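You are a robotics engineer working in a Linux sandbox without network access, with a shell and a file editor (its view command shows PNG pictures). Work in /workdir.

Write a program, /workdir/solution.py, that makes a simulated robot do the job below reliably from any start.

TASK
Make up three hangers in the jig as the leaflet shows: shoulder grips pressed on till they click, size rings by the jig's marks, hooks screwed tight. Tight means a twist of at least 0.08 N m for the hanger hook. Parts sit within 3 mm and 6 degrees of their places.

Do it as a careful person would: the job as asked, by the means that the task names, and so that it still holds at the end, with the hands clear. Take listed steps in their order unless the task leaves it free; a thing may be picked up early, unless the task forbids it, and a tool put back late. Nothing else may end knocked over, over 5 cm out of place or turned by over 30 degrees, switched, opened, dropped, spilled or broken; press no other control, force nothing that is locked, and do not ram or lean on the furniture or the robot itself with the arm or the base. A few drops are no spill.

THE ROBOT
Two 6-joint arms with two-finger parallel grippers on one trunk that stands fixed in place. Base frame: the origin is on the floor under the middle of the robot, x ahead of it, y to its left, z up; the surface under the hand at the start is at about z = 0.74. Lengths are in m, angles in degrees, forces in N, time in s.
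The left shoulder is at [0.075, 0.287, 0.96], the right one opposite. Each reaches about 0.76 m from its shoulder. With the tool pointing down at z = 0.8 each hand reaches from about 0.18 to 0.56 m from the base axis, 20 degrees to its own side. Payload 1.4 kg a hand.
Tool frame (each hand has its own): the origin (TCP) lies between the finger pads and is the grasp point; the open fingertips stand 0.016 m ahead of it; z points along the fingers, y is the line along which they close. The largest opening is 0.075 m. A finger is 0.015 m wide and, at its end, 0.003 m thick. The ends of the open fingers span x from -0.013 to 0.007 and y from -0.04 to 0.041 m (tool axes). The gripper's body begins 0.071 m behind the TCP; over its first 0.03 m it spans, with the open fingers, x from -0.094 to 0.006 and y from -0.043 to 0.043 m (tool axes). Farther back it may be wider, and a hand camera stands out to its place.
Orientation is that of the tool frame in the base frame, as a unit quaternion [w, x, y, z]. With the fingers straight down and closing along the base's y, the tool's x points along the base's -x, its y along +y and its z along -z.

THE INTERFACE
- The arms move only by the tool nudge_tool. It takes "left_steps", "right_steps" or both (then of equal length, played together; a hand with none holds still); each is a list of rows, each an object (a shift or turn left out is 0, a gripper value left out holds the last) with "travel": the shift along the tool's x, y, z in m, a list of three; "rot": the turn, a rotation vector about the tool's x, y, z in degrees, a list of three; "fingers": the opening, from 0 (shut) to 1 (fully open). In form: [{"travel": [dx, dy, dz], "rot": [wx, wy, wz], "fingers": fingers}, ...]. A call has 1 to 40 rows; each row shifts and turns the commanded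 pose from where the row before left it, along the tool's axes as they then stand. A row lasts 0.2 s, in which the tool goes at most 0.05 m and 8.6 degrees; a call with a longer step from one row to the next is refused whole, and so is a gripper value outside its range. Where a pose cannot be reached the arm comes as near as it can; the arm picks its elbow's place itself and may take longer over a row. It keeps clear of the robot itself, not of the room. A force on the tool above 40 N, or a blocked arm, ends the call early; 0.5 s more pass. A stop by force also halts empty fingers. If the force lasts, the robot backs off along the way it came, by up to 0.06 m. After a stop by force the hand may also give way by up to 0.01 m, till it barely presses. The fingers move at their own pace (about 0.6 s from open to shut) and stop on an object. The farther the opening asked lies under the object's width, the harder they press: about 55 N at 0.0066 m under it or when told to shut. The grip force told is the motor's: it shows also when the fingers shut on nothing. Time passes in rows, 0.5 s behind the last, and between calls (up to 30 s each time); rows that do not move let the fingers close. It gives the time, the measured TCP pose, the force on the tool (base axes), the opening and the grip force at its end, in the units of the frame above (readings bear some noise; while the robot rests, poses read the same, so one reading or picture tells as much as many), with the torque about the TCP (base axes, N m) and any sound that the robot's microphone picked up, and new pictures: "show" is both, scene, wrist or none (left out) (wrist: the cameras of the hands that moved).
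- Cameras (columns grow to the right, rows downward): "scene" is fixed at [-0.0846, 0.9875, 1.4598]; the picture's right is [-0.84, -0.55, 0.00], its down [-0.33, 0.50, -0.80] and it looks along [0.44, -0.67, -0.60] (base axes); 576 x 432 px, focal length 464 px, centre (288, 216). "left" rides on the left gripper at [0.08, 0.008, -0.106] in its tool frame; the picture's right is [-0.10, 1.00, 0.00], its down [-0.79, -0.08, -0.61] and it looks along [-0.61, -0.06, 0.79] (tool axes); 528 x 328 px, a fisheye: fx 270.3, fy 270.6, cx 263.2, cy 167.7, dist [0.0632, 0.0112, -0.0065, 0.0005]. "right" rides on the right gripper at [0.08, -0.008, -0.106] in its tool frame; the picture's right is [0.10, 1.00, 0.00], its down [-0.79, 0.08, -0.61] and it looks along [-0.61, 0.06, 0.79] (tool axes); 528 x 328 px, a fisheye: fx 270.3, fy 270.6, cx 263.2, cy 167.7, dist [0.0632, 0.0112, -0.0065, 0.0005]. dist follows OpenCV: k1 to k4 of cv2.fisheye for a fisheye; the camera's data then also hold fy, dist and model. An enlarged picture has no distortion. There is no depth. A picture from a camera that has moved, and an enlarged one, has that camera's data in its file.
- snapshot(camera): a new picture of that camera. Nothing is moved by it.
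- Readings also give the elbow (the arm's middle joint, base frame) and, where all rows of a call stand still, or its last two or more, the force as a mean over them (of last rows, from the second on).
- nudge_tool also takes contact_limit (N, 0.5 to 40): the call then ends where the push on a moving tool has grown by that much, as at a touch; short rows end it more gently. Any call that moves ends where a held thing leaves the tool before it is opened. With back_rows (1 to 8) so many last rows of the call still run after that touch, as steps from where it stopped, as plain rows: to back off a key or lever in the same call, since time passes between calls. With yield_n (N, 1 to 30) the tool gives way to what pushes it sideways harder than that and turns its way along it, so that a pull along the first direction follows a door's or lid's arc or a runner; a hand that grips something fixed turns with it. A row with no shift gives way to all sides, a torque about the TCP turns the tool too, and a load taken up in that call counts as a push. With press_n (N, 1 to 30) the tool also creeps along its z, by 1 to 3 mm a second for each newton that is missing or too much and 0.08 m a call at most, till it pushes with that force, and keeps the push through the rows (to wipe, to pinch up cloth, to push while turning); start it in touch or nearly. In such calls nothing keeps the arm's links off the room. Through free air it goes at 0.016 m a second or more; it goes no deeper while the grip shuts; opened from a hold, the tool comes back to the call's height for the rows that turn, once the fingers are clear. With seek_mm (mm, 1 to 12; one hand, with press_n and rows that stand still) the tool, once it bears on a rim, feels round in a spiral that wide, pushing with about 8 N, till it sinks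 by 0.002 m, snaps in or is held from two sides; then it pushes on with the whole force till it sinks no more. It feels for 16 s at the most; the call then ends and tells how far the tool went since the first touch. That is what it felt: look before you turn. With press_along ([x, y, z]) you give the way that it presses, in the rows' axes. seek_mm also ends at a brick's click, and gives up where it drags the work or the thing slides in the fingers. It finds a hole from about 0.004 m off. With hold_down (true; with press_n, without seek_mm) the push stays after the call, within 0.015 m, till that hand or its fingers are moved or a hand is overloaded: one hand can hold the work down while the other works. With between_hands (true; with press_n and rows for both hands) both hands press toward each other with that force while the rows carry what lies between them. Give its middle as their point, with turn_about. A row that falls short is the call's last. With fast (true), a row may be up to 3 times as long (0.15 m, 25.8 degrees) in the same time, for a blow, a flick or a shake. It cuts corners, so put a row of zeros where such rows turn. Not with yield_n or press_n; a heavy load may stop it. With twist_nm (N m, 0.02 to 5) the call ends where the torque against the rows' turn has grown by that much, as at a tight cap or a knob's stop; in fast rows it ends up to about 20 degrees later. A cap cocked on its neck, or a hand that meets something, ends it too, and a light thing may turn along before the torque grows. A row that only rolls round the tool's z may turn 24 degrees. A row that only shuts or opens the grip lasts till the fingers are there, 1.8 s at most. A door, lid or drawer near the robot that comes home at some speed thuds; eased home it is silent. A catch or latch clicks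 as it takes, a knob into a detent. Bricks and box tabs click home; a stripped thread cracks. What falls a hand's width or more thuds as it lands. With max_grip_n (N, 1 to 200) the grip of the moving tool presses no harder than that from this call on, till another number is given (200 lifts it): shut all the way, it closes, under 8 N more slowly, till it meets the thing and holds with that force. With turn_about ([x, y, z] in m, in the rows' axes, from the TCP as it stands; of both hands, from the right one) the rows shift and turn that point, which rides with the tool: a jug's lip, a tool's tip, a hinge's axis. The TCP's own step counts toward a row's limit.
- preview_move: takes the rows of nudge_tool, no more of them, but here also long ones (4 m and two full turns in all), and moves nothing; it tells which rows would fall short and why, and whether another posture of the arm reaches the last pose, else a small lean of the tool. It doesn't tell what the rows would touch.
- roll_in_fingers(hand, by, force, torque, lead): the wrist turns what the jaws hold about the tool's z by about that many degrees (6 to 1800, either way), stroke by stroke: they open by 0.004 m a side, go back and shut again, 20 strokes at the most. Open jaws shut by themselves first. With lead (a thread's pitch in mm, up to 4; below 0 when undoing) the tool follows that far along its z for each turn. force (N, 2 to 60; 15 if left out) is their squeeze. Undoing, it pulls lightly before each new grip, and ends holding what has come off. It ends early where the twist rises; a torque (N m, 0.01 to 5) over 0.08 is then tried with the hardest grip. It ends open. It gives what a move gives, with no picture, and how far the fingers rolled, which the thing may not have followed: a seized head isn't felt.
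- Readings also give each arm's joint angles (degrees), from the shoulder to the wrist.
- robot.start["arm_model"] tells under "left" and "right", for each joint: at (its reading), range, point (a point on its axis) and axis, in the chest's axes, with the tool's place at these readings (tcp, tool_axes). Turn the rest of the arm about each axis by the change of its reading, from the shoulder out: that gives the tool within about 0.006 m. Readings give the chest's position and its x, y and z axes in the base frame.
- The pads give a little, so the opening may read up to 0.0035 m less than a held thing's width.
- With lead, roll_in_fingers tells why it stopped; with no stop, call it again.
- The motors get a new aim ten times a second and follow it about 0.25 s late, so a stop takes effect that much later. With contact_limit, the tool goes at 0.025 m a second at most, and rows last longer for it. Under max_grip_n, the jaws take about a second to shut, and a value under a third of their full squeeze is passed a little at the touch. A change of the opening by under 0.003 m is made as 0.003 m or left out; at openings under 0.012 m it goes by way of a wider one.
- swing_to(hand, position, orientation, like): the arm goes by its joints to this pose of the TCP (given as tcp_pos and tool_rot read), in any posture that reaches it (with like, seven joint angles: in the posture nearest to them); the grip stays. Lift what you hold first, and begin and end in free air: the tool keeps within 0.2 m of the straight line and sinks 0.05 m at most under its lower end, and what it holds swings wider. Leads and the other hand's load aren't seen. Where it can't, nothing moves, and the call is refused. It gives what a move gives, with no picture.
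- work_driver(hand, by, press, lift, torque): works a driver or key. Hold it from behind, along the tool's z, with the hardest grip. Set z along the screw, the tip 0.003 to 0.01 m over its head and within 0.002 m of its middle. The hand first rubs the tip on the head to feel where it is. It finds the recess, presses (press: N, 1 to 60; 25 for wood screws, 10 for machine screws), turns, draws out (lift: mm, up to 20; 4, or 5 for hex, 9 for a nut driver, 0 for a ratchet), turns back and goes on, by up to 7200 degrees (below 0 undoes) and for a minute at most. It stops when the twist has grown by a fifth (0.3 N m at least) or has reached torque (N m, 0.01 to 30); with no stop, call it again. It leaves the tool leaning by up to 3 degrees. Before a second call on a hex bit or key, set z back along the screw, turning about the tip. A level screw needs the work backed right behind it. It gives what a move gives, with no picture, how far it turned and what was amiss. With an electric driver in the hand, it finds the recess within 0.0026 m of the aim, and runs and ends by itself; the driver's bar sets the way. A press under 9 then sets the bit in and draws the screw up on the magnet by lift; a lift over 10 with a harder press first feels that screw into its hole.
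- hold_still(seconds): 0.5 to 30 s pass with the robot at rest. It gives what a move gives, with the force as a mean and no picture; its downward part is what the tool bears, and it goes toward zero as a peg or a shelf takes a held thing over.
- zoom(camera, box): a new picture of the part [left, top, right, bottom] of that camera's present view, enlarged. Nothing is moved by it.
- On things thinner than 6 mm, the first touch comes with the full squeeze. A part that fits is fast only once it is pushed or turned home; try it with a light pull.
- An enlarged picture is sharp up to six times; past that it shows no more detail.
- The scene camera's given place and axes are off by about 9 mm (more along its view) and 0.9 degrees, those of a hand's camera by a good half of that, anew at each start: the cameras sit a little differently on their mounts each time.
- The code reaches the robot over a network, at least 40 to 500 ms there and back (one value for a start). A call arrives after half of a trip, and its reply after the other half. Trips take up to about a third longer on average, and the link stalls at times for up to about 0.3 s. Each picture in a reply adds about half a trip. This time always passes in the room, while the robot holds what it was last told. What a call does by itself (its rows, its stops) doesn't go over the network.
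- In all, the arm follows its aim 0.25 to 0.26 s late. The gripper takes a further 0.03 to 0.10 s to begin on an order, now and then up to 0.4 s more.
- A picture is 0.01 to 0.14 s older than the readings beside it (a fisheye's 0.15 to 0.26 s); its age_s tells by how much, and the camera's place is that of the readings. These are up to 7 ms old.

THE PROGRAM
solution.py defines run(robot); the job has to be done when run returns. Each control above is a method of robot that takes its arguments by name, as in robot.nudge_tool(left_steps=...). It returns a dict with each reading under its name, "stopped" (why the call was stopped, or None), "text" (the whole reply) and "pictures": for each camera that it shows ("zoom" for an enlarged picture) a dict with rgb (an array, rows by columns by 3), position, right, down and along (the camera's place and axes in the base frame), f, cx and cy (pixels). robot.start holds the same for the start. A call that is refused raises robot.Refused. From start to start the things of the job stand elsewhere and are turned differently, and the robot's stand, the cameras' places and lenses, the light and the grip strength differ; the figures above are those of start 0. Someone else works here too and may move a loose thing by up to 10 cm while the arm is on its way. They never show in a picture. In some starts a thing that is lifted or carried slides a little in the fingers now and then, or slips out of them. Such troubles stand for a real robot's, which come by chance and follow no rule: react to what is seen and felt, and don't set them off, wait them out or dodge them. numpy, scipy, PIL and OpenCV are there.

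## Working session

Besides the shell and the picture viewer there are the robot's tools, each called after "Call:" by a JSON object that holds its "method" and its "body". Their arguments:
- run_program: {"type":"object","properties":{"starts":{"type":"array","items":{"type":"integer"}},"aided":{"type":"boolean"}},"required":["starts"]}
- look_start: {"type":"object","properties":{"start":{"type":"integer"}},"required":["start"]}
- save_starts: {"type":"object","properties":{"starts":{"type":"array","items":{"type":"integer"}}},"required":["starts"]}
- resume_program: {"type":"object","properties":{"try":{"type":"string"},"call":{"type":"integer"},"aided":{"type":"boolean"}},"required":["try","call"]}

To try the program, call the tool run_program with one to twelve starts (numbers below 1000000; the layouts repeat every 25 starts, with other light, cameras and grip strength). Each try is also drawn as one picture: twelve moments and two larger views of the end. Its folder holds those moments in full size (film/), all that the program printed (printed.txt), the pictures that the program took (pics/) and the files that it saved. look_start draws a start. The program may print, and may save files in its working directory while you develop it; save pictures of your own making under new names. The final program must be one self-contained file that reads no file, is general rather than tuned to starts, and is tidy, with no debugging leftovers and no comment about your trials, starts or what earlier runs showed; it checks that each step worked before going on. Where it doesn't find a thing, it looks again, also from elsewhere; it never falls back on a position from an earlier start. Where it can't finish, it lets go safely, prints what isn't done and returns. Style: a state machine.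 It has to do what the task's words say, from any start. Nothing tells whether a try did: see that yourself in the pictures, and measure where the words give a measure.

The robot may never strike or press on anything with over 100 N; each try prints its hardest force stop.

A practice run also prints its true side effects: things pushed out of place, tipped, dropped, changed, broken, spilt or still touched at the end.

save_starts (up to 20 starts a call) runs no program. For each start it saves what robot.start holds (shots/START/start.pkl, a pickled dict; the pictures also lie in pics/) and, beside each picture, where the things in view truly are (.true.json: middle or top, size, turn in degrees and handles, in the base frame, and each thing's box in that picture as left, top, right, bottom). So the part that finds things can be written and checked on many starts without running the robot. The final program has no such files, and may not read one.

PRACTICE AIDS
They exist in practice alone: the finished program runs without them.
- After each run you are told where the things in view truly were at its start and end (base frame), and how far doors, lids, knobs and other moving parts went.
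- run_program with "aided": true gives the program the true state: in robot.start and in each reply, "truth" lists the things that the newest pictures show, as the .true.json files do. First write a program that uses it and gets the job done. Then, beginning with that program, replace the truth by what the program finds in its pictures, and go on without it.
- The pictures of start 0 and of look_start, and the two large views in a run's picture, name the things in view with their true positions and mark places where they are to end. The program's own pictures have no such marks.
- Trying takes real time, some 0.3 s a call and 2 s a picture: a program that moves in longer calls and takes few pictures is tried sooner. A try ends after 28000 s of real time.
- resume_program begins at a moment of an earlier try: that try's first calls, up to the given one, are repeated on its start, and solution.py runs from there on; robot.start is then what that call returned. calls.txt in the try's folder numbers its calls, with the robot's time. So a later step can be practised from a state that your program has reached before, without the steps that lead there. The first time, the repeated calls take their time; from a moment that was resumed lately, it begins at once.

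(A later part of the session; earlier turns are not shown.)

View /workdir/runs/049_start102/film.png

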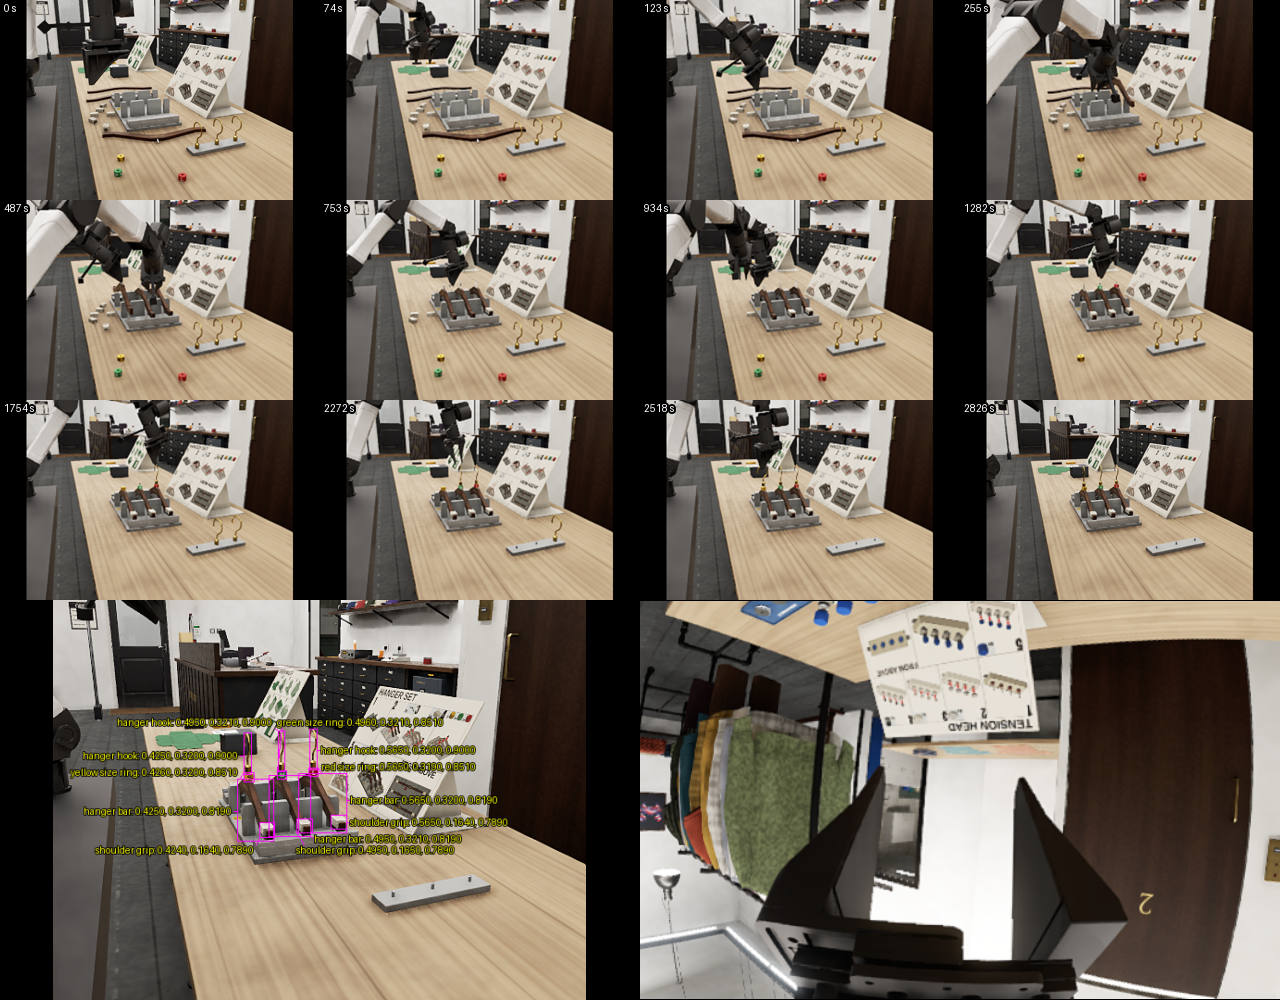

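```bash
cd /workdir && ls && wc -l src/* && grep -n "class HookWork" -A 220 src/j_job.py src/i_handling.py | head -330
```

```text
build.py
dev
m.png
m0.png
m1.png
m2.png
pics
runs
shots
solution.py
src
src_old5
src_v1
src_v2
src_v3
src_v4
src_v5
src_v6
src_v7
src_v8
start0
tab.py
   192 src/a_geometry.py
   345 src/b_vision.py
   129 src/c_parts.py
    82 src/d_calibration.py
   255 src/e_arm.py
   176 src/f_finding.py
   371 src/g_cell.py
   255 src/h_planning.py
   356 src/i_handling.py
   275 src/j_job.py
     4 src/z_run.py
  2440 total
src/i_handling.py:287:class HookWork:
src/i_handling.py-288-    """A hand that works on a hook on its stud, and between two goes waits where its camera sees the hook."""
src/i_handling.py-289-
src/i_handling.py-290-    def __init__(self, cell, hook, spot):
src/i_handling.py-291-        self.cell, self.hook, self.spot = cell, hook, spot._replace(pose=shift(*spot.pose[:3, 3]))
src/i_handling.py-292-        self.offset = shift(z=np.clip(hook.pose[2, 3] - spot.pose[2, 3], 0, 4 * MM)) @ rz(heading(hook.pose[:3, 0]))
src/i_handling.py-293-        self.apex = carry(self.spot.pose @ self.offset, LOOP_TOP)
src/i_handling.py-294-        self.arm, self.ahead, self.end = plan_screwing(cell, hook, self.apex)
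src/i_handling.py-295-        self.back, self.middle = self.ahead * (0.025 + LOOP_RADIUS * (1 + self.ahead[2])), self.end + STROKE / 2
src/i_handling.py-296-
src/i_handling.py-297-    def come(self):
src/i_handling.py-298-        self.cell.park(self.cell.other(self.arm))
src/i_handling.py-299-        self.arm.fingers(LOOP_GAP)
src/i_handling.py-300-        self.cell.travel(self.arm, self.arm.joints(screwing_pose(self.apex - self.back, self.ahead, self.middle)))
src/i_handling.py-301-        self.look()
src/i_handling.py-302-
src/i_handling.py-303-    def look(self, swept=0.0):
src/i_handling.py-304-        """Finds the hook after a turn of up to so much. Gives its spot as seen, its height (mm) and how it turned."""
src/i_handling.py-305-        register(self.cell, self.arm)
src/i_handling.py-306-        home = sight_at_spot(self.cell, [self.arm], self.hook, self.spot, self.offset @ rz(-swept),
src/i_handling.py-307-                             (0.7, 0.7, 1.5, 1, 1, 20), np.arange(20, min(swept + 10, 90), 20))
src/i_handling.py-308-        NOTE('depth', self.hook, home)
src/i_handling.py-309-        height, turn = height_over(self.hook, home), heading(self.hook.pose[:3, 0])
src/i_handling.py-310-        if height > 8:
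src/i_handling.py-311-            raise Trouble('the hook is off its stud')
src/i_handling.py-312-        followed = wrap(heading(self.offset[:3, 0]) - turn - swept / 2) + swept / 2
src/i_handling.py-313-        self.offset = shift(z=np.clip(height, 0, 4) * MM) @ rz(turn)
src/i_handling.py-314-        return home, height, followed
src/i_handling.py-315-
src/i_handling.py-316-    def reach(self, apex):
src/i_handling.py-317-        """Brings the open fingers about the top of the loop. Gives the heading that they have there."""
src/i_handling.py-318-        start = self.end + SHORTEST_STROKE + (heading(self.offset[:3, 0]) - self.end - SHORTEST_STROKE) % STROKE
src/i_handling.py-319-        self.apex, tool = apex, screwing_pose(apex, self.ahead, start)
src/i_handling.py-320-        self.arm.move(arc(self.arm, apex - self.back, self.ahead, self.middle, start))
src/i_handling.py-321-        self.arm.glide(tool)
src/i_handling.py-322-        self.arm.settle(tool, np.array([1, 1, 1.5, 2, 2, 2]), PAD, 5)
src/i_handling.py-323-        return start
src/i_handling.py-324-
src/i_handling.py-325-    def withdraw(self, turn):
src/i_handling.py-326-        """Opens the fingers, which have this heading, and takes them back to where they wait."""
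src/i_handling.py-327-        self.arm.relax()
src/i_handling.py-328-        self.arm.fingers(LOOP_GAP)
src/i_handling.py-329-        self.arm.glide(screwing_pose(self.apex - self.back, self.ahead, turn))
src/i_handling.py-330-        self.arm.move(arc(self.arm, self.apex - self.back, self.ahead, turn, self.middle))
src/i_handling.py-331-        self.arm.relax()
src/i_handling.py-332-
src/i_handling.py-333-    def screw_tight(self):
src/i_handling.py-334-        """Turns the hook by half turns, till it is down and no longer follows the fingers."""
src/i_handling.py-335-        for _ in range(MOST_STROKES):
src/i_handling.py-336-            start = self.reach(carry(self.spot.pose @ self.offset, LOOP_TOP) - [0, 0, MM])
src/i_handling.py-337-            swept, pried = stroke(self.arm, self.apex, self.ahead, start, self.end)
src/i_handling.py-338-            self.withdraw(start - swept)
src/i_handling.py-339-            _, height, followed = self.look(swept)
src/i_handling.py-340-            if height < 2.2 and swept and (pried or followed < min(12, swept - 25)):
src/i_handling.py-341-                return
src/i_handling.py-342-        raise Trouble('the hook does not get tight')
src/i_handling.py-343-
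src/i_handling.py-344-    def straighten(self):
src/i_handling.py-345-        """Stands the hanger upright, which the twist may leave leaning in its slot, between nearly shut fingers."""
src/i_handling.py-346-        upright, lean = carry(self.spot.pose, LOOP_TOP), np.zeros(3)
src/i_handling.py-347-        for _ in range(3):
src/i_handling.py-348-            start = self.reach(upright - 0.4 * lean)
src/i_handling.py-349-            self.arm.fingers(CENTRING_GAP)
src/i_handling.py-350-            self.arm.rest()
src/i_handling.py-351-            NOTE('centred', round(self.arm.gap / MM, 1))
src/i_handling.py-352-            self.withdraw(start)
src/i_handling.py-353-            lean = (carry(self.look()[0], LOOP_TOP) - upright) * [1, 1, 0]
src/i_handling.py-354-            NOTE('lean', (lean / MM).round(1))
src/i_handling.py-355-            if np.linalg.norm(lean) < 3.5 * MM:
src/i_handling.py-356-                break
```

```bash
cd /workdir && cat src/e_arm.py && sed -n 225,290p src/i_handling.py && cat src/j_job.py
```

```text
# ---------------------------------------------------------------- driving an arm

FRICTION, LOAD_FRICTION = np.array([0.22, 0.38, 0.75, 0.55, 0.63, 0.6]), np.array([0, 0.085, 0, 0.2, 0, 0])
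NUDGE_SCATTER = np.array([0.06, 0.08, 0.1, 0.06, 0.05, 0.05])
STIFFNESS = np.array([80, 80, 80, 10, 10, 10]) * DEG
FULL_GAP = 0.075
SHOULDER = np.eye(6)[1]
PARKED = np.array([-35, -25, 95, 60, 90, 0.0])


class Trouble(Exception):
    """A step did not go as planned; `lost` is a thing whose place is no longer known."""

    def __init__(self, text, lost=None):
        super().__init__(text)
        self.lost = lost


class Unseen(Trouble):
    """The cameras do not show a thing where it should be."""


class SlidOff(Trouble):
    """The fingers have slid off what they held."""


def best_nudge(slope, miss):
    """The joint changes that best undo a miss, given that each joint that moves lands a little off."""
    choices = []
    for used in itertools.product((0.0, 1.0), repeat=6):
        part = slope * used
        change = np.linalg.solve(part.T @ part + 0.05 * np.eye(6), part.T @ miss)
        choices.append((((miss - part @ change) ** 2).sum() + ((part * NUDGE_SCATTER) ** 2).sum(), change))
    return min(choices[1:], key=lambda choice: choice[0])[1]


class Arm:
    """One arm: its readings, its calibration, and moves planned in joint space."""

    def __init__(self, robot, hand):
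        self.robot, self.hand = robot, hand
        self.model, self.camera = Calibration(hand), camera_mount(hand)
        self.q, self.trend = np.delete(robot.start[hand + '_joint angles'], 2), np.zeros(6)
        self.aim, self.synced, self.stickiness = self.q, False, np.zeros((2, 6))
        self.lens, self.tone = View(robot.start['pictures'][hand]), np.zeros(3)
        self.load, self.hold, self.held_gap, self.heard = None, None, 0.0, ''
        self.read(robot.start)

    def read(self, reply):
        """Takes in a reply; the joint and pose readings together are finer than either."""
        q = np.delete(reply[self.hand + '_joint angles'], 2)
        miss = reply[self.hand + '_tcp_pos'] - forward(q, self.hand)[:3, 3]
        slope = jacobian(q, self.hand)[:3]
        q = q + slope.T @ np.linalg.solve(slope @ slope.T + np.eye(3) * (2.5 * MM) ** 2, miss)
        change = q - self.q
        self.trend = np.clip(self.trend + change / 0.15, -1, 1)
        self.model.fade(abs(change).max())
        self.q, self.gap = q, reply[self.hand + '_finger_gap']
        self.heard += str(reply.get('heard') or '')
        if reply.get('stopped'):
            self.aim, self.synced = self.q, False
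        if self.load is not None:
            self.load.pose = self.tool @ self.hold
            if self.gap < self.held_gap / 2:
                lost, self.load = self.load, None
                raise Trouble(f'the {lost.kind} slipped out of the fingers', lost)

    @property
    def tool(self):
        return self.model.tool(self.q, self.trend)

    @property
    def parked(self):
        return abs(self.q - PARKED).max() < 5

    def joints(self, pose):
        return self.model.joints(pose, self.trend)

    def friction(self, q):
        """How far each joint trails its command in this posture."""
        return FRICTION + LOAD_FRICTION * abs(gravity_torques(q, self.hand))

    def rest(self):
        self.read(self.robot.hold_still(seconds=0.5))

    def sync(self, lift=0.0):
        """Makes the commanded pose known again by naming it outright, with the shoulder lifted by some degrees."""
        pose = forward(self.q - SHOULDER * lift, self.hand)
        x, y, z, w = Rotation.from_matrix(pose[:3, :3]).as_quat()
        with contextlib.suppress(self.robot.Refused):
            self.read(self.robot.swing_to(hand=self.hand, position=pose[:3, 3].tolist(), orientation=[w, x, y, z],
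                                          like=np.insert(self.q, 2, 0).tolist()))
            self.aim, self.synced = joints_for(pose, self.hand), True

    def _call(self, rows, **options):
        reply = self.robot.nudge_tool(**{self.hand + '_steps': rows}, **options)
        NOTE('call', self, reply)
        self.read(reply)
        if reply['stopped']:
            kind = SlidOff if 'left the tool' in reply['stopped'] else Trouble
            raise kind(f'the {self.hand} arm was stopped: {reply["stopped"]}')

    def drive(self, aims, pace=1.0, dwell=0):
        """Commands these joint angles in turn. Pace 1 is full speed; `dwell` adds rows at rest."""
        if not np.isfinite(aims).all():
            raise Trouble(f'the {self.hand} arm cannot reach that far')
        rows, pose = [], forward(self.aim, self.hand)
        for aim in aims:
            speeds = np.array([jacobian(q, self.hand) @ (aim - self.aim) for q in np.linspace(self.aim, aim, 7)])
            size = max((np.linalg.norm(speeds.reshape(-1, 2, 3), axis=2) / [0.04, 7 * DEG]).max(),
                       abs(aim - self.aim).max() / 6)
            for q in np.linspace(self.aim, aim, int(size / pace) + 2)[1:]:
                last, pose = pose, forward(q, self.hand)
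                step = step_between(last, pose)
                rows.append({'travel': step[:3].tolist(), 'rot': (step[3:] / DEG).tolist()})
            self.aim = np.array(aim, float)
        rows += [{}] * dwell
        for first in range(0, len(rows), 40):
            self._call(rows[first:first + 40])

    def move(self, path, pace=1.0, slack=5.0):
        """Takes the joints along a path, each aimed ahead by what friction will hold it back."""
        aims = [q + self.friction(q) * np.clip((q - last) / 0.15, -1, 1) for last, q in zip([self.q, *path], path)]
        self.drive(aims, pace)
        if abs(self.q - path[-1]).max() > slack:
            self.aim, self.synced = self.q, False
            raise Trouble(f'the {self.hand} arm did not arrive')

    def glide(self, goal, pace=0.4):
        """Takes the tool to a pose in a straight line."""
        start = self.tool
        step = step_between(start, goal)
        count = int(max(np.linalg.norm(step[:3]) / (8 * MM), np.linalg.norm(step[3:]) / (4 * DEG))) + 1
        self.move([self.joints(start @ from_step(step * (k + 1) / count)) for k in range(count)], pace)

    def relax(self):
        """Commands the present posture, so that no joint creeps on."""
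        self.drive([self.q])

    def nudge(self, change):
        """Pushes joints just past their friction and lets go again; learns how hard to push."""
        start, way, joints = self.q, np.sign(change), np.arange(6)
        side, friction = (way > 0).astype(int), self.friction(start)
        self.drive([start + change + way * (friction + self.stickiness[side, joints])] * 3 + [start + change])
        NOTE('nudge', self, start, change)
        short = np.clip(way * (start + change - self.q), -0.4, 0.4)
        stuck = abs(self.q - start) < 0.4 * abs(change)
        self.stickiness[side, joints] += 0.3 * short + 0.06 * stuck
        self.stickiness = np.clip(self.stickiness, -friction, 1.0)

    def _miss(self, q, goal, point):
        """The shift of a point that rides with the tool, and the turn, from a posture to a goal; in the room's axes."""
        tool = self.model.tool(q, self.trend)
        return np.r_[carry(goal, point) - carry(tool, point), tool[:3, :3] @ step_between(tool, goal)[3:]]

    def _slope(self, q, point):
        return jacobian(q, self.hand, carry(forward(q, self.hand), point))

    def settle(self, goal, tolerance, point=np.zeros(3), tries=8):
        """Nudges single joints till the tool has the goal pose, within a tolerance (mm, degrees) at the point."""
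        scale = MM_DEG * tolerance
        for _ in range(tries):
            miss = self._miss(self.q, goal, point) / scale
            if abs(miss).max() <= 1:
                break
            self.nudge(best_nudge(self._slope(self.q, point) / scale[:, None], miss))

    def landing(self, point, height):
        """The readings at which the shoulder alone brings a point that rides with the tool to this height."""
        q = self.q
        for _ in range(3):
            q = q + SHOULDER * (height - carry(self.model.tool(q, self.trend), point)[2]) / self._slope(q, point)[2, 1]
        return q

    def landing_miss(self, goal, point):
        return self._miss(self.landing(point, carry(goal, point)[2]), goal, point) / MM_DEG

    def line_up(self, goal, tolerance, point, hover=10.5 * MM, tries=14):
        """Hovers over the goal pose, so that the shoulder alone would lower the tool onto it."""
        floor = carry(goal, point)[2]
        for attempt in range(tries):
            miss, q = self.landing_miss(goal, point) / tolerance, self.landing(point, floor)
            slope, change = self._slope(q, point), np.zeros(6)
            if abs(miss).max() > 1:
                level = slope - np.outer(slope[:, 1], slope[2] / slope[2, 1])
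                change = best_nudge(level / (MM_DEG * tolerance)[:, None], miss) * (1 - SHOULDER)
            height = carry(self.tool, point)[2] + slope[2] @ change - floor
            if abs(height - hover) > 5.5 * MM:
                change = change + SHOULDER * (hover - height) / slope[2, 1]
            if not change.any():
                break
            self.nudge(change)
        NOTE('lined', attempt, self.landing_miss(goal, point))

    def lower(self, point, height):
        """Brings a point that rides with the tool to this height by the shoulder alone."""
        q = self.landing(point, height)
        self.drive([q + SHOULDER * self.friction(q) * np.sign(q - self.q)], 0.06, dwell=2)
        self.relax()

    def deflection(self, q, force, point):
        """How far beyond a posture the command must lie for a blocked point of the tool to push with a force."""
        spring = self._slope(q, point)[:3].T @ force / DEG / STIFFNESS
        return spring + np.clip(spring, -self.friction(q), self.friction(q))

    def fingers(self, gap, force=200):
        self._call([{'fingers': float(np.clip(gap / FULL_GAP, 0, 1))}], max_grip_n=force)

    def _picture(self, point, radius):
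        if point is None:
            return self.robot.snapshot(camera=self.hand)['pictures'][self.hand]
        local = carry(inverse(self.tool @ self.camera), point)
        half = np.clip(self.lens.focal[0] * np.arctan2(radius, np.linalg.norm(local)), 40, 163)
        middle = np.clip(self.lens.pixels(local), half, np.array(self.lens.rgb.shape[1::-1]) - half)
        box = np.r_[middle - half, middle + half].round().astype(int).tolist()
        return self.robot.zoom(camera=self.hand, box=box)['pictures']['zoom']

    def look(self, point=None, radius=0.0):
        """A picture from the hand's camera at rest: whole, or enlarged about a ball in the room."""
        for _ in range(3):
            view = View(self._picture(point, radius), self.tone)
            crept = step_between(view.pose, forward(self.q, self.hand) @ camera_mount(self.hand))[3:]
            if np.linalg.norm(crept) < 0.22 * DEG:
                break
            NOTE('crept', np.linalg.norm(crept) / DEG)
            self.rest()
        view.pose = self.tool @ self.camera
        return view

    def find_camera(self, view):
        """Finds the camera's true place on the hand from where it sees the fingers."""
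        view.pose, outline = camera_mount(self.hand), finger_outline(self.gap)
        fits = []
        for depth in (-10 * MM, 0, 10 * MM):
            guess = shift(*view.pose[:3, 2] * depth)
            for middle, offset in best_shifts(view, outline, guess, (), 45, 2):
                start = shift(*(view.rays(middle + offset) - view.rays(middle)) * (0.13 + depth)) @ guess
                fits.append(Fit(outline, [view], np.eye(4), [8 * MM] * 3 + [0.5 * DEG] * 3, (), (6, 4, 2), start))
        best = max(fits, key=lambda fit: fit.support)
        if best.support > 0.7:
            self.camera = inverse(best.pose) @ view.pose
        return best.support > 0.7

    def screen(self):
        """The hand as something that hides part of its own picture."""
        return hand_shape(round(self.gap / MM), False), self.tool

    def body(self):
        """The arm and its hand as placed shapes; none while it is parked out of the way."""
        if self.parked:
            return []
        links = self.model.links(self.q)
        return [(hand_shape(round(self.gap / MM)), links[-1])] + [(shape, links[k]) for k, shape in LIMBS.items()]
            return
    if seen_height(cell, arm, grip, spot) > 0.7:
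        raise Trouble('the grip did not click home')


# ---------------------------------------------------------------- screwing a hook on

STROKE, SHORTEST_STROKE, MOST_STROKES, PINCH_FORCE = 180, 35, 20, 15
LOOP_TOP, LOOP_GAP, CENTRING_GAP = np.array([0, 0, LOOP_HEIGHT + LOOP_RADIUS]), 24 * MM, 4.5 * MM


def screwing_pose(apex, ahead, turn):
    """The tool pose with this way of the fingers that pinches the top of a loop which has this heading."""
    closing, pose = unit(np.cross(ahead, rz(turn)[:3, 0])), shift(*apex)
    pose[:3, :3] = np.c_[np.cross(closing, ahead), closing, ahead]
    return pose @ shift(*-PAD)


def plan_screwing(cell, hook, apex):
    """The arm, the most upright way of its fingers, and the heading at which its strokes end."""
    choices, costs = [], []
    for arm, turn, tilt, end in itertools.product(cell.arms, range(-40, 41, 20), range(0, 66, 5), (62, 72, 82)):
        azimuth = heading(apex - arm_base(arm.hand)) + turn
        ahead, turns = aimed(azimuth, tilt)[:3, 2], azimuth + end + np.linspace(0, STROKE + SHORTEST_STROKE, 9)
        tools = np.array([screwing_pose(apex, ahead, turn) for turn in turns])
        choices.append((arm, ahead, turns[0], tools))
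        costs.append(strain(arm.model.rough_joints(tools)).max() + (tilt / 35) ** 2)
    for arm, ahead, end, tools in [choices[k] for k in cheapest(np.array(costs), 60)]:
        if all(hand_is_free(cell, arm, tool, LOOP_GAP, hook) for tool in tools):
            return arm, ahead, end
    raise Trouble('no arm can turn the hook')


def arc(arm, apex, ahead, first, last):
    """The postures in which the fingers go round from one heading of the loop to another."""
    turns = np.linspace(first, last, 2 + int(abs(last - first) / 10))
    return [arm.joints(screwing_pose(apex, ahead, turn)) for turn in turns]


def stroke(arm, apex, ahead, start, end):
    """Pinches the loop and turns it, the harder the more the pads slant, till it pries them apart or they slide off.

    Gives the angle through which they held it, and whether they were pried apart.
    """
    swept, force = 0.0, 0.0
    with contextlib.suppress(SlidOff):
        for first, last in itertools.pairwise(np.linspace(start, end, 2 + int((start - end) / 24))):
            wanted = PINCH_FORCE / (1 - screwing_pose(apex, ahead, (first + last) / 2)[2, 1] ** 2)
            if abs(wanted - force) > 0.2 * wanted:
                arm.fingers(0, wanted)
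                arm.rest()
                force = wanted
            arm.move(arc(arm, apex, ahead, first, last)[1:], 0.8, slack=9)
            NOTE('turned', arm, last - end, force)
            if arm.gap < 1.5 * MM:
                break
            swept = start - last
            if arm.gap > 8 * MM:
                return swept, True
    return swept, False


class HookWork:
    """A hand that works on a hook on its stud, and between two goes waits where its camera sees the hook."""

    def __init__(self, cell, hook, spot):


# ---------------------------------------------------------------- the job

State = enum.Enum('State', 'WAKE LOCATE SURVEY READ_MARKS CHOOSE PICK DELIVER FASTEN INSPECT '
                           'RECOVER GIVE_UP FINISH DONE')
# Per kind, in the leaflet's order: the height of its place over the bar's feet, its turns, and its places along a bar.
# A hook gets tight after whole turns, so it is set on as the leaflet shows it: along the bar, open to the left.
SEATS = {'bar': (0.0, (0, 180), [0.0]),
         'grip': (GRIP_SEAT, (0, 180), [NOTCH_MIDDLE, -NOTCH_MIDDLE]),
         'ring': (BAR_HEIGHT, range(0, 360, 20), [0.0]),
         'hook': (STUD_HEIGHT - THREAD_DEPTH, [90], [0.0])}
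JIG_LOOKOUTS = [(0.49, 0.2), (0.42, 0.25), (0.6, 0.15), (0.52, -0.1), (0.52, 0.45)]
OVERVIEWS = [(-0.05, -0.38), (-0.14, -0.12), (-0.05, 0.38), (-0.15, 0.1), (0.08, -0.3), (-0.15, -0.5), (-0.15, 0.3),
             (0.08, 0.5), (0.08, -0.52), (0.08, 0.28), (-0.15, 0.55), (0.1, 0.0)]
MOST_SETBACKS, MOST_INSPECTIONS = 12, 2


class Place:
    """Where one part of a hanger is to end, and how far that has got."""

    def __init__(self, kind, slot, along):
        self.kind, self.slot, self.along, self.thing, self.done = kind, slot, along, None, False

    def __str__(self):
        side = f'{"left" if self.along > 0 else "right"} ' if self.along else ''
        return f'the {side}{self.kind} of the {("near", "middle", "far")[self.slot]} hanger'


class Job:
    """The state machine: each state is a method that does its work and returns the next state."""

    def __init__(self, robot):
        self.cell, self.marks, self.tied = Cell(robot), None, []
        self.places = [Place(kind, slot, along) for kind in SEATS for slot in (2, 1, 0) for along in SEATS[kind][2]]
        self.transfer, self.failed, self.last_seen = None, [], []
        self.setbacks, self.inspections = 0, 0

    def work(self, state):
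        while state is not State.DONE:
            NOTE('state', self, state)
            try:
                state = getattr(self, state.name.lower())()
            except (Trouble, self.cell.robot.Refused) as trouble:
                state = self.after_trouble(state, trouble)

    def after_trouble(self, state, trouble):
        print(f'{state.name}: {trouble}')
        self.setbacks += 2 if state is State.FASTEN else 1
        self.failed += [self.transfer] * (state in (State.PICK, State.DELIVER))
        self.forget(getattr(trouble, 'lost', None))
        if state in (State.GIVE_UP, State.FINISH):
            return State.FINISH if state is State.GIVE_UP else State.DONE
        return State.RECOVER if self.setbacks < MOST_SETBACKS else State.GIVE_UP

    def forget(self, lost):
        """Drops a thing from what is known; a hook missing from the holder puts all of the holder in doubt."""
        if lost is None:
            return
        gone = [lost]
        for holder in self.cell.of_kind('holder'):
            hooks = [part_at(self.cell, 'hook', foot) for foot in peg_feet(holder)]
            gone += [holder, *hooks] * (lost in hooks)
        self.cell.things = [thing for thing in self.cell.things if thing not in gone]
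        self.last_seen = [lost.middle[:2]]
        for place in self.places:
            if place.thing is lost:
                place.thing, place.done = None, False

    @property
    def place(self):
        """The place that is being worked on."""
        return next((place for place in self.places if not place.done), None)

    def spots(self, place):
        """The poses that a part may have in a place; a hook that cannot be brought to its own may have any turn."""
        height, turns, _ = SEATS[place.kind]
        if place.kind == 'hook' and self.setbacks > MOST_SETBACKS - 5:
            turns = turns[0] + np.arange(0, 360, 15)
        pose = self.cell.jig.pose @ shift(SLOTS[place.slot], place.along, REST_HEIGHT + height)
        bar = next(other.thing for other in self.places if other.slot == place.slot)
        return [Spot(pose @ rz(turn), self.cell.jig if place.kind == 'bar' else bar, 0.0) for turn in turns]

    def spot_taken(self, place):
        return min(self.spots(place), key=lambda spot: angle_between(spot.pose[:3, 0], place.thing.pose[:3, 0]))

    def colour(self, place):
        return self.marks[place.slot] if place.kind == 'ring' else KINDS[place.kind].colours[0]

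    def missing(self):
        return [kind for kind in ('holder', *SEATS) if lacks(self.cell, kind)]

    def wake(self):
        """Finds each camera's place on its hand, and takes the arms out of the way."""
        for arm in self.cell.arms:
            arm.sync()
            found = arm.find_camera(arm.lens)
            arm.move([PARKED])
            arm.relax()
            if not (found or arm.find_camera(arm.look())):
                print(f'the {arm.hand} camera does not show its fingers well')
        return State.CHOOSE

    def locate(self):
        """Finds the jig, and the leaflet behind it, with each arm's camera."""
        cell = self.cell
        for arm in [arm for arm in cell.arms if arm not in self.tied]:
            points = ([cell.jig.middle[:2]] if cell.jig else []) + JIG_LOOKOUTS
            if not any(cell.move_to_vantage(arm, np.r_[point, TABLE], 0.44, 30) and look_for_jig(cell, arm)
                       for point in points):
                raise Trouble(f'the {arm.hand} camera does not find the jig')
            look_for_leaflet(cell, arm)
            self.tied.append(arm)
        return State.CHOOSE

    def sweep(self, kinds):
        """Looks over the table from one place after another, till all things of these kinds are known."""
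        cell = self.cell
        for point in self.last_seen + [cell.jig.middle[:2] + offset for offset in OVERVIEWS]:
            if not set(kinds) & set(self.missing()):
                break
            point = np.r_[point + cell.random.normal(0, 0.01 * self.setbacks, 2), TABLE]
            arm = cell.eye_on(point, 0.34, 15)
            if arm:
                register(cell, arm)
                look_for_parts(cell, arm, kinds, bool(self.last_seen))

    def views_of(self, kind, point, steep, turns):
        """While a kind is missing, brings one camera after another to see a point, and yields its arm."""
        for turn, arm in itertools.product(turns, self.cell.by_nearness(point)):
            if kind in self.missing() and self.cell.move_to_vantage(arm, point, 0.26, steep, turn):
                yield arm

    def survey(self):
        """Looks for what is missing: on the table, on the holder, and in the place that is being worked on."""
        cell, place = self.cell, self.place
        self.sweep(['holder', 'bar', 'ring', 'grip'])
        for holder in cell.of_kind('holder'):
            for arm in self.views_of('hook', holder.middle + [0, 0, 0.04], 50, (0, 45, -45)):
                sight(cell, arm, holder, 3, 3)
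                for foot in sorted(peg_feet(holder), key=lambda foot: np.linalg.norm(foot[:3, 3] - arm.tool[:3, 3])):
                    look_at_spot(cell, arm, Thing('hook', foot))
        if self.last_seen and place:
            pose = raised(self.spots(place)[0].pose, FITTINGS[place.kind].rest * MM)
            guess = Thing(place.kind, pose, self.colour(place))
            for arm in self.views_of(place.kind, guess.middle, 40, (0, 40)):
                register(cell, arm)
                look_at_spot(cell, arm, guess)
        self.sweep(['hook'])
        if self.missing():
            raise Trouble(f'not all are found: {", ".join(self.missing())}')
        return State.CHOOSE

    def read_marks(self):
        """Reads which colour the jig marks for each slot; the close looks also tie both arms to the jig."""
        cell, patches = self.cell, collections.defaultdict(list)
        for arm, look in itertools.product(cell.arms, ((0.3, 55, 25), (0.27, 20, -25), (0.25, 65, -15))):
            if cell.move_to_vantage(arm, cell.jig.middle, *look) and register(cell, arm):
                for colour, places in mark_patches(arm.look(cell.jig.middle, 0.13), cell.screens(), cell.jig).items():
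                    patches[colour] += places.tolist()
        NOTE('marks', patches)
        across = {colour: np.median(places) for colour, places in patches.items() if len(places) > 100}
        if len(across) < len(SLOTS) or np.diff(sorted(across.values())).min() < 0.04:
            raise Trouble('the marks of the jig are not clear')
        self.marks = sorted(across, key=across.get)
        return State.CHOOSE

    def choose(self):
        """Decides what comes next, by what is known and what is done."""
        cell, place = self.cell, self.place
        if len(self.tied) < len(cell.arms):
            return State.LOCATE
        if any(arm.load for arm in cell.arms):
            return State.DELIVER
        if self.missing():
            return State.SURVEY
        if self.marks is None:
            return State.READ_MARKS
        if place is None:
            return State.INSPECT
        there = place.thing or part_at(cell, place.kind, self.spots(place)[0].pose)
        place.thing = there if there and not there.askew else None
        if place.thing:
            return State.FASTEN
        loose = [thing for thing in cell.of_kind(place.kind)
                 if thing.colour == self.colour(place) and all(other.thing is not thing for other in self.places)]
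        askew = [thing for thing in loose if thing.askew]
        self.transfer = next_transfer(cell, askew or loose, self.spots(place), self.failed)
        return State.PICK

    def pick(self):
        take(self.cell, self.transfer.arm, self.transfer.thing, self.transfer.grasp)
        return State.DELIVER

    def deliver(self):
        """Brings the load to its place, or to where it waits for another grasp."""
        cell, (thing, arm, _, stop, final) = self.cell, self.transfer
        hopeless = sum(old is self.transfer for old in self.failed) >= 2
        spot = None if hopeless else spot_for_load(cell, arm, self.spots(self.place) if final else [stop])
        if spot and final:
            set_on(cell, arm, spot)
            self.place.thing = thing
            return State.FASTEN
        self.lay_down(arm, spot)
        self.failed, self.setbacks = [old for old in self.failed if old.thing is not thing], self.setbacks + 1
        return State.CHOOSE if self.setbacks < MOST_SETBACKS else State.GIVE_UP

    def lay_down(self, arm, spot=None, searches=(waiting_spots, spots_as_held)):
        for search in searches:
            spot = spot or spot_for_load(self.cell, arm, search(self.cell, arm.load))
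        if spot is None:
            raise Trouble(f'there is no spot for the {arm.load.kind}')
        (set_on if spot.anchor else put_down)(self.cell, arm, spot)

    def fasten(self):
        """Presses a grip home or screws a hook tight; bars and rings are done once they sit."""
        place, spot = self.place, self.spot_taken(self.place)
        if place.kind == 'hook':
            work = HookWork(self.cell, place.thing, spot)
            work.come()
            work.screw_tight()
            work.straighten()
        else:
            if place.kind == 'grip':
                press_home(self.cell, place.thing, spot)
            place.thing.pose = spot.pose
        place.done, self.setbacks = True, 0
        return State.CHOOSE

    def inspect(self):
        """Looks the hangers over from several sides; a part that is not seen in its place is taken up again."""
        cell, unseen, middle = self.cell, self.places, self.cell.jig.middle + [0, 0, 0.06]
        for arm, look in itertools.product(cell.by_nearness(middle), ((0.3, 35, 0), (0.3, 40, 45), (0.3, 40, -45))):
            if unseen and cell.move_to_vantage(arm, middle, *look) and register(cell, arm):
                unseen = [place for place in unseen
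                          if seen_height(cell, arm, place.thing, self.spot_taken(place)) > 2.5]
        self.inspections += 1
        for place in unseen:
            print(f'INSPECT: {place} is not seen in its place')
            place.done = False
            self.forget(place.thing if place.kind in ('bar', 'ring') else None)
        return State.CHOOSE if unseen and self.inspections < MOST_INSPECTIONS else State.FINISH

    def recover(self):
        """Gets the hands out of touch, whatever they were doing."""
        for arm in self.cell.arms:
            arm.rest()
            if not arm.synced:
                arm.sync()
            if not arm.parked:
                if not arm.load:
                    arm.fingers(arm.gap + 10 * MM)
                arm.move([lifted(arm, arm.q, HOVER)], 0.3)
                arm.relax()
            if arm.load:
                sight_load(self.cell, arm)
        return State.CHOOSE

    def give_up(self):
        """Lets go safely of what the hands hold."""
        self.recover()
        for arm in self.cell.arms:
            if arm.load:
                self.lay_down(arm, searches=[spots_as_held])
        return State.FINISH

    def finish(self):
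        """Tells what is not done, and takes the hands away."""
        undone = [str(place) for place in self.places if not place.done]
        undone += [f'the turn of {place}' for place in self.places if place.done and place.kind == 'hook' and
                   angle_between(place.thing.pose[:3, 0], self.spots(place)[0].pose[:3, 0]) > 7]
        print('Not done: ' + ', '.join(undone) if undone else 'All three hangers are made up.')
        for arm in self.cell.arms:
            self.cell.park(arm)
        return State.DONE
```

```bash
cd /workdir && sed -n 1478,1490p runs/049_start105/calls.txt | cut -c1-400; echo; sed -n 1510,1520p runs/049_start105/calls.txt | cut -c1-400; grep -n "centred\|lean\|SlidOff\|left the tool\|Trouble" runs/049_start105/log.txt | tail -40
```

```text
1478 1984.5 s nudge_tool
1479 1986.1 s nudge_tool
1480 1987.5 s nudge_tool
1481 1988.9 s nudge_tool
1482 1990.3 s nudge_tool
1483 1991.7 s nudge_tool
1484 1993.1 s nudge_tool
1485 1994.2 s nudge_tool
1486 1995.3 s hold_still
1487 1996.1 s swing_to
1488 1997.0 s nudge_tool
1489 1998.6 s nudge_tool
1490 1999.4 s nudge_tool

1510 2034.0 s zoom
1511 2034.5 s zoom
1512 2041.0 s nudge_tool
1513 2042.5 s nudge_tool
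1514 2043.9 s nudge_tool
1515 2045.3 s nudge_tool
1516 2046.4 s nudge_tool
1517 2047.5 s hold_still
1518 2048.3 s swing_to
1519 2049.1 s nudge_tool
1520 2050.7 s nudge_tool
874:  TEXT 1485 stopped in row 1 (left hand): the held thing left the tool; the commanded pose is now the measured one | q 1 35 75 36 82 97
875:  STOPPED stopped in row 1 (left hand): the held thing left the tool; the commanded pose is now the measured one call 1485 F -2.1 -0.7 1.3
876:!! FASTEN: the left arm was stopped: stopped in row 1 (left hand): the held thing left the tool; the commanded pose is now the measured one
890:  TEXT 1516 stopped in row 1 (left hand): the held thing left the tool; the commanded pose is now the measured one | q 1 35 75 36 82 96
891:  STOPPED stopped in row 1 (left hand): the held thing left the tool; the commanded pose is now the measured one call 1516 F -2.1 0.7 0.3
892:!! FASTEN: the left arm was stopped: stopped in row 1 (left hand): the held thing left the tool; the commanded pose is now the measured one
905:  centred 5.0
910:  lean [-0.7  0.8 -0. ]
1075:  centred 4.8
1080:  lean [-0.8  0.3 -0. ]
1239:  centred 4.9
1244:  lean [ 0.  -0.4  0. ]
```

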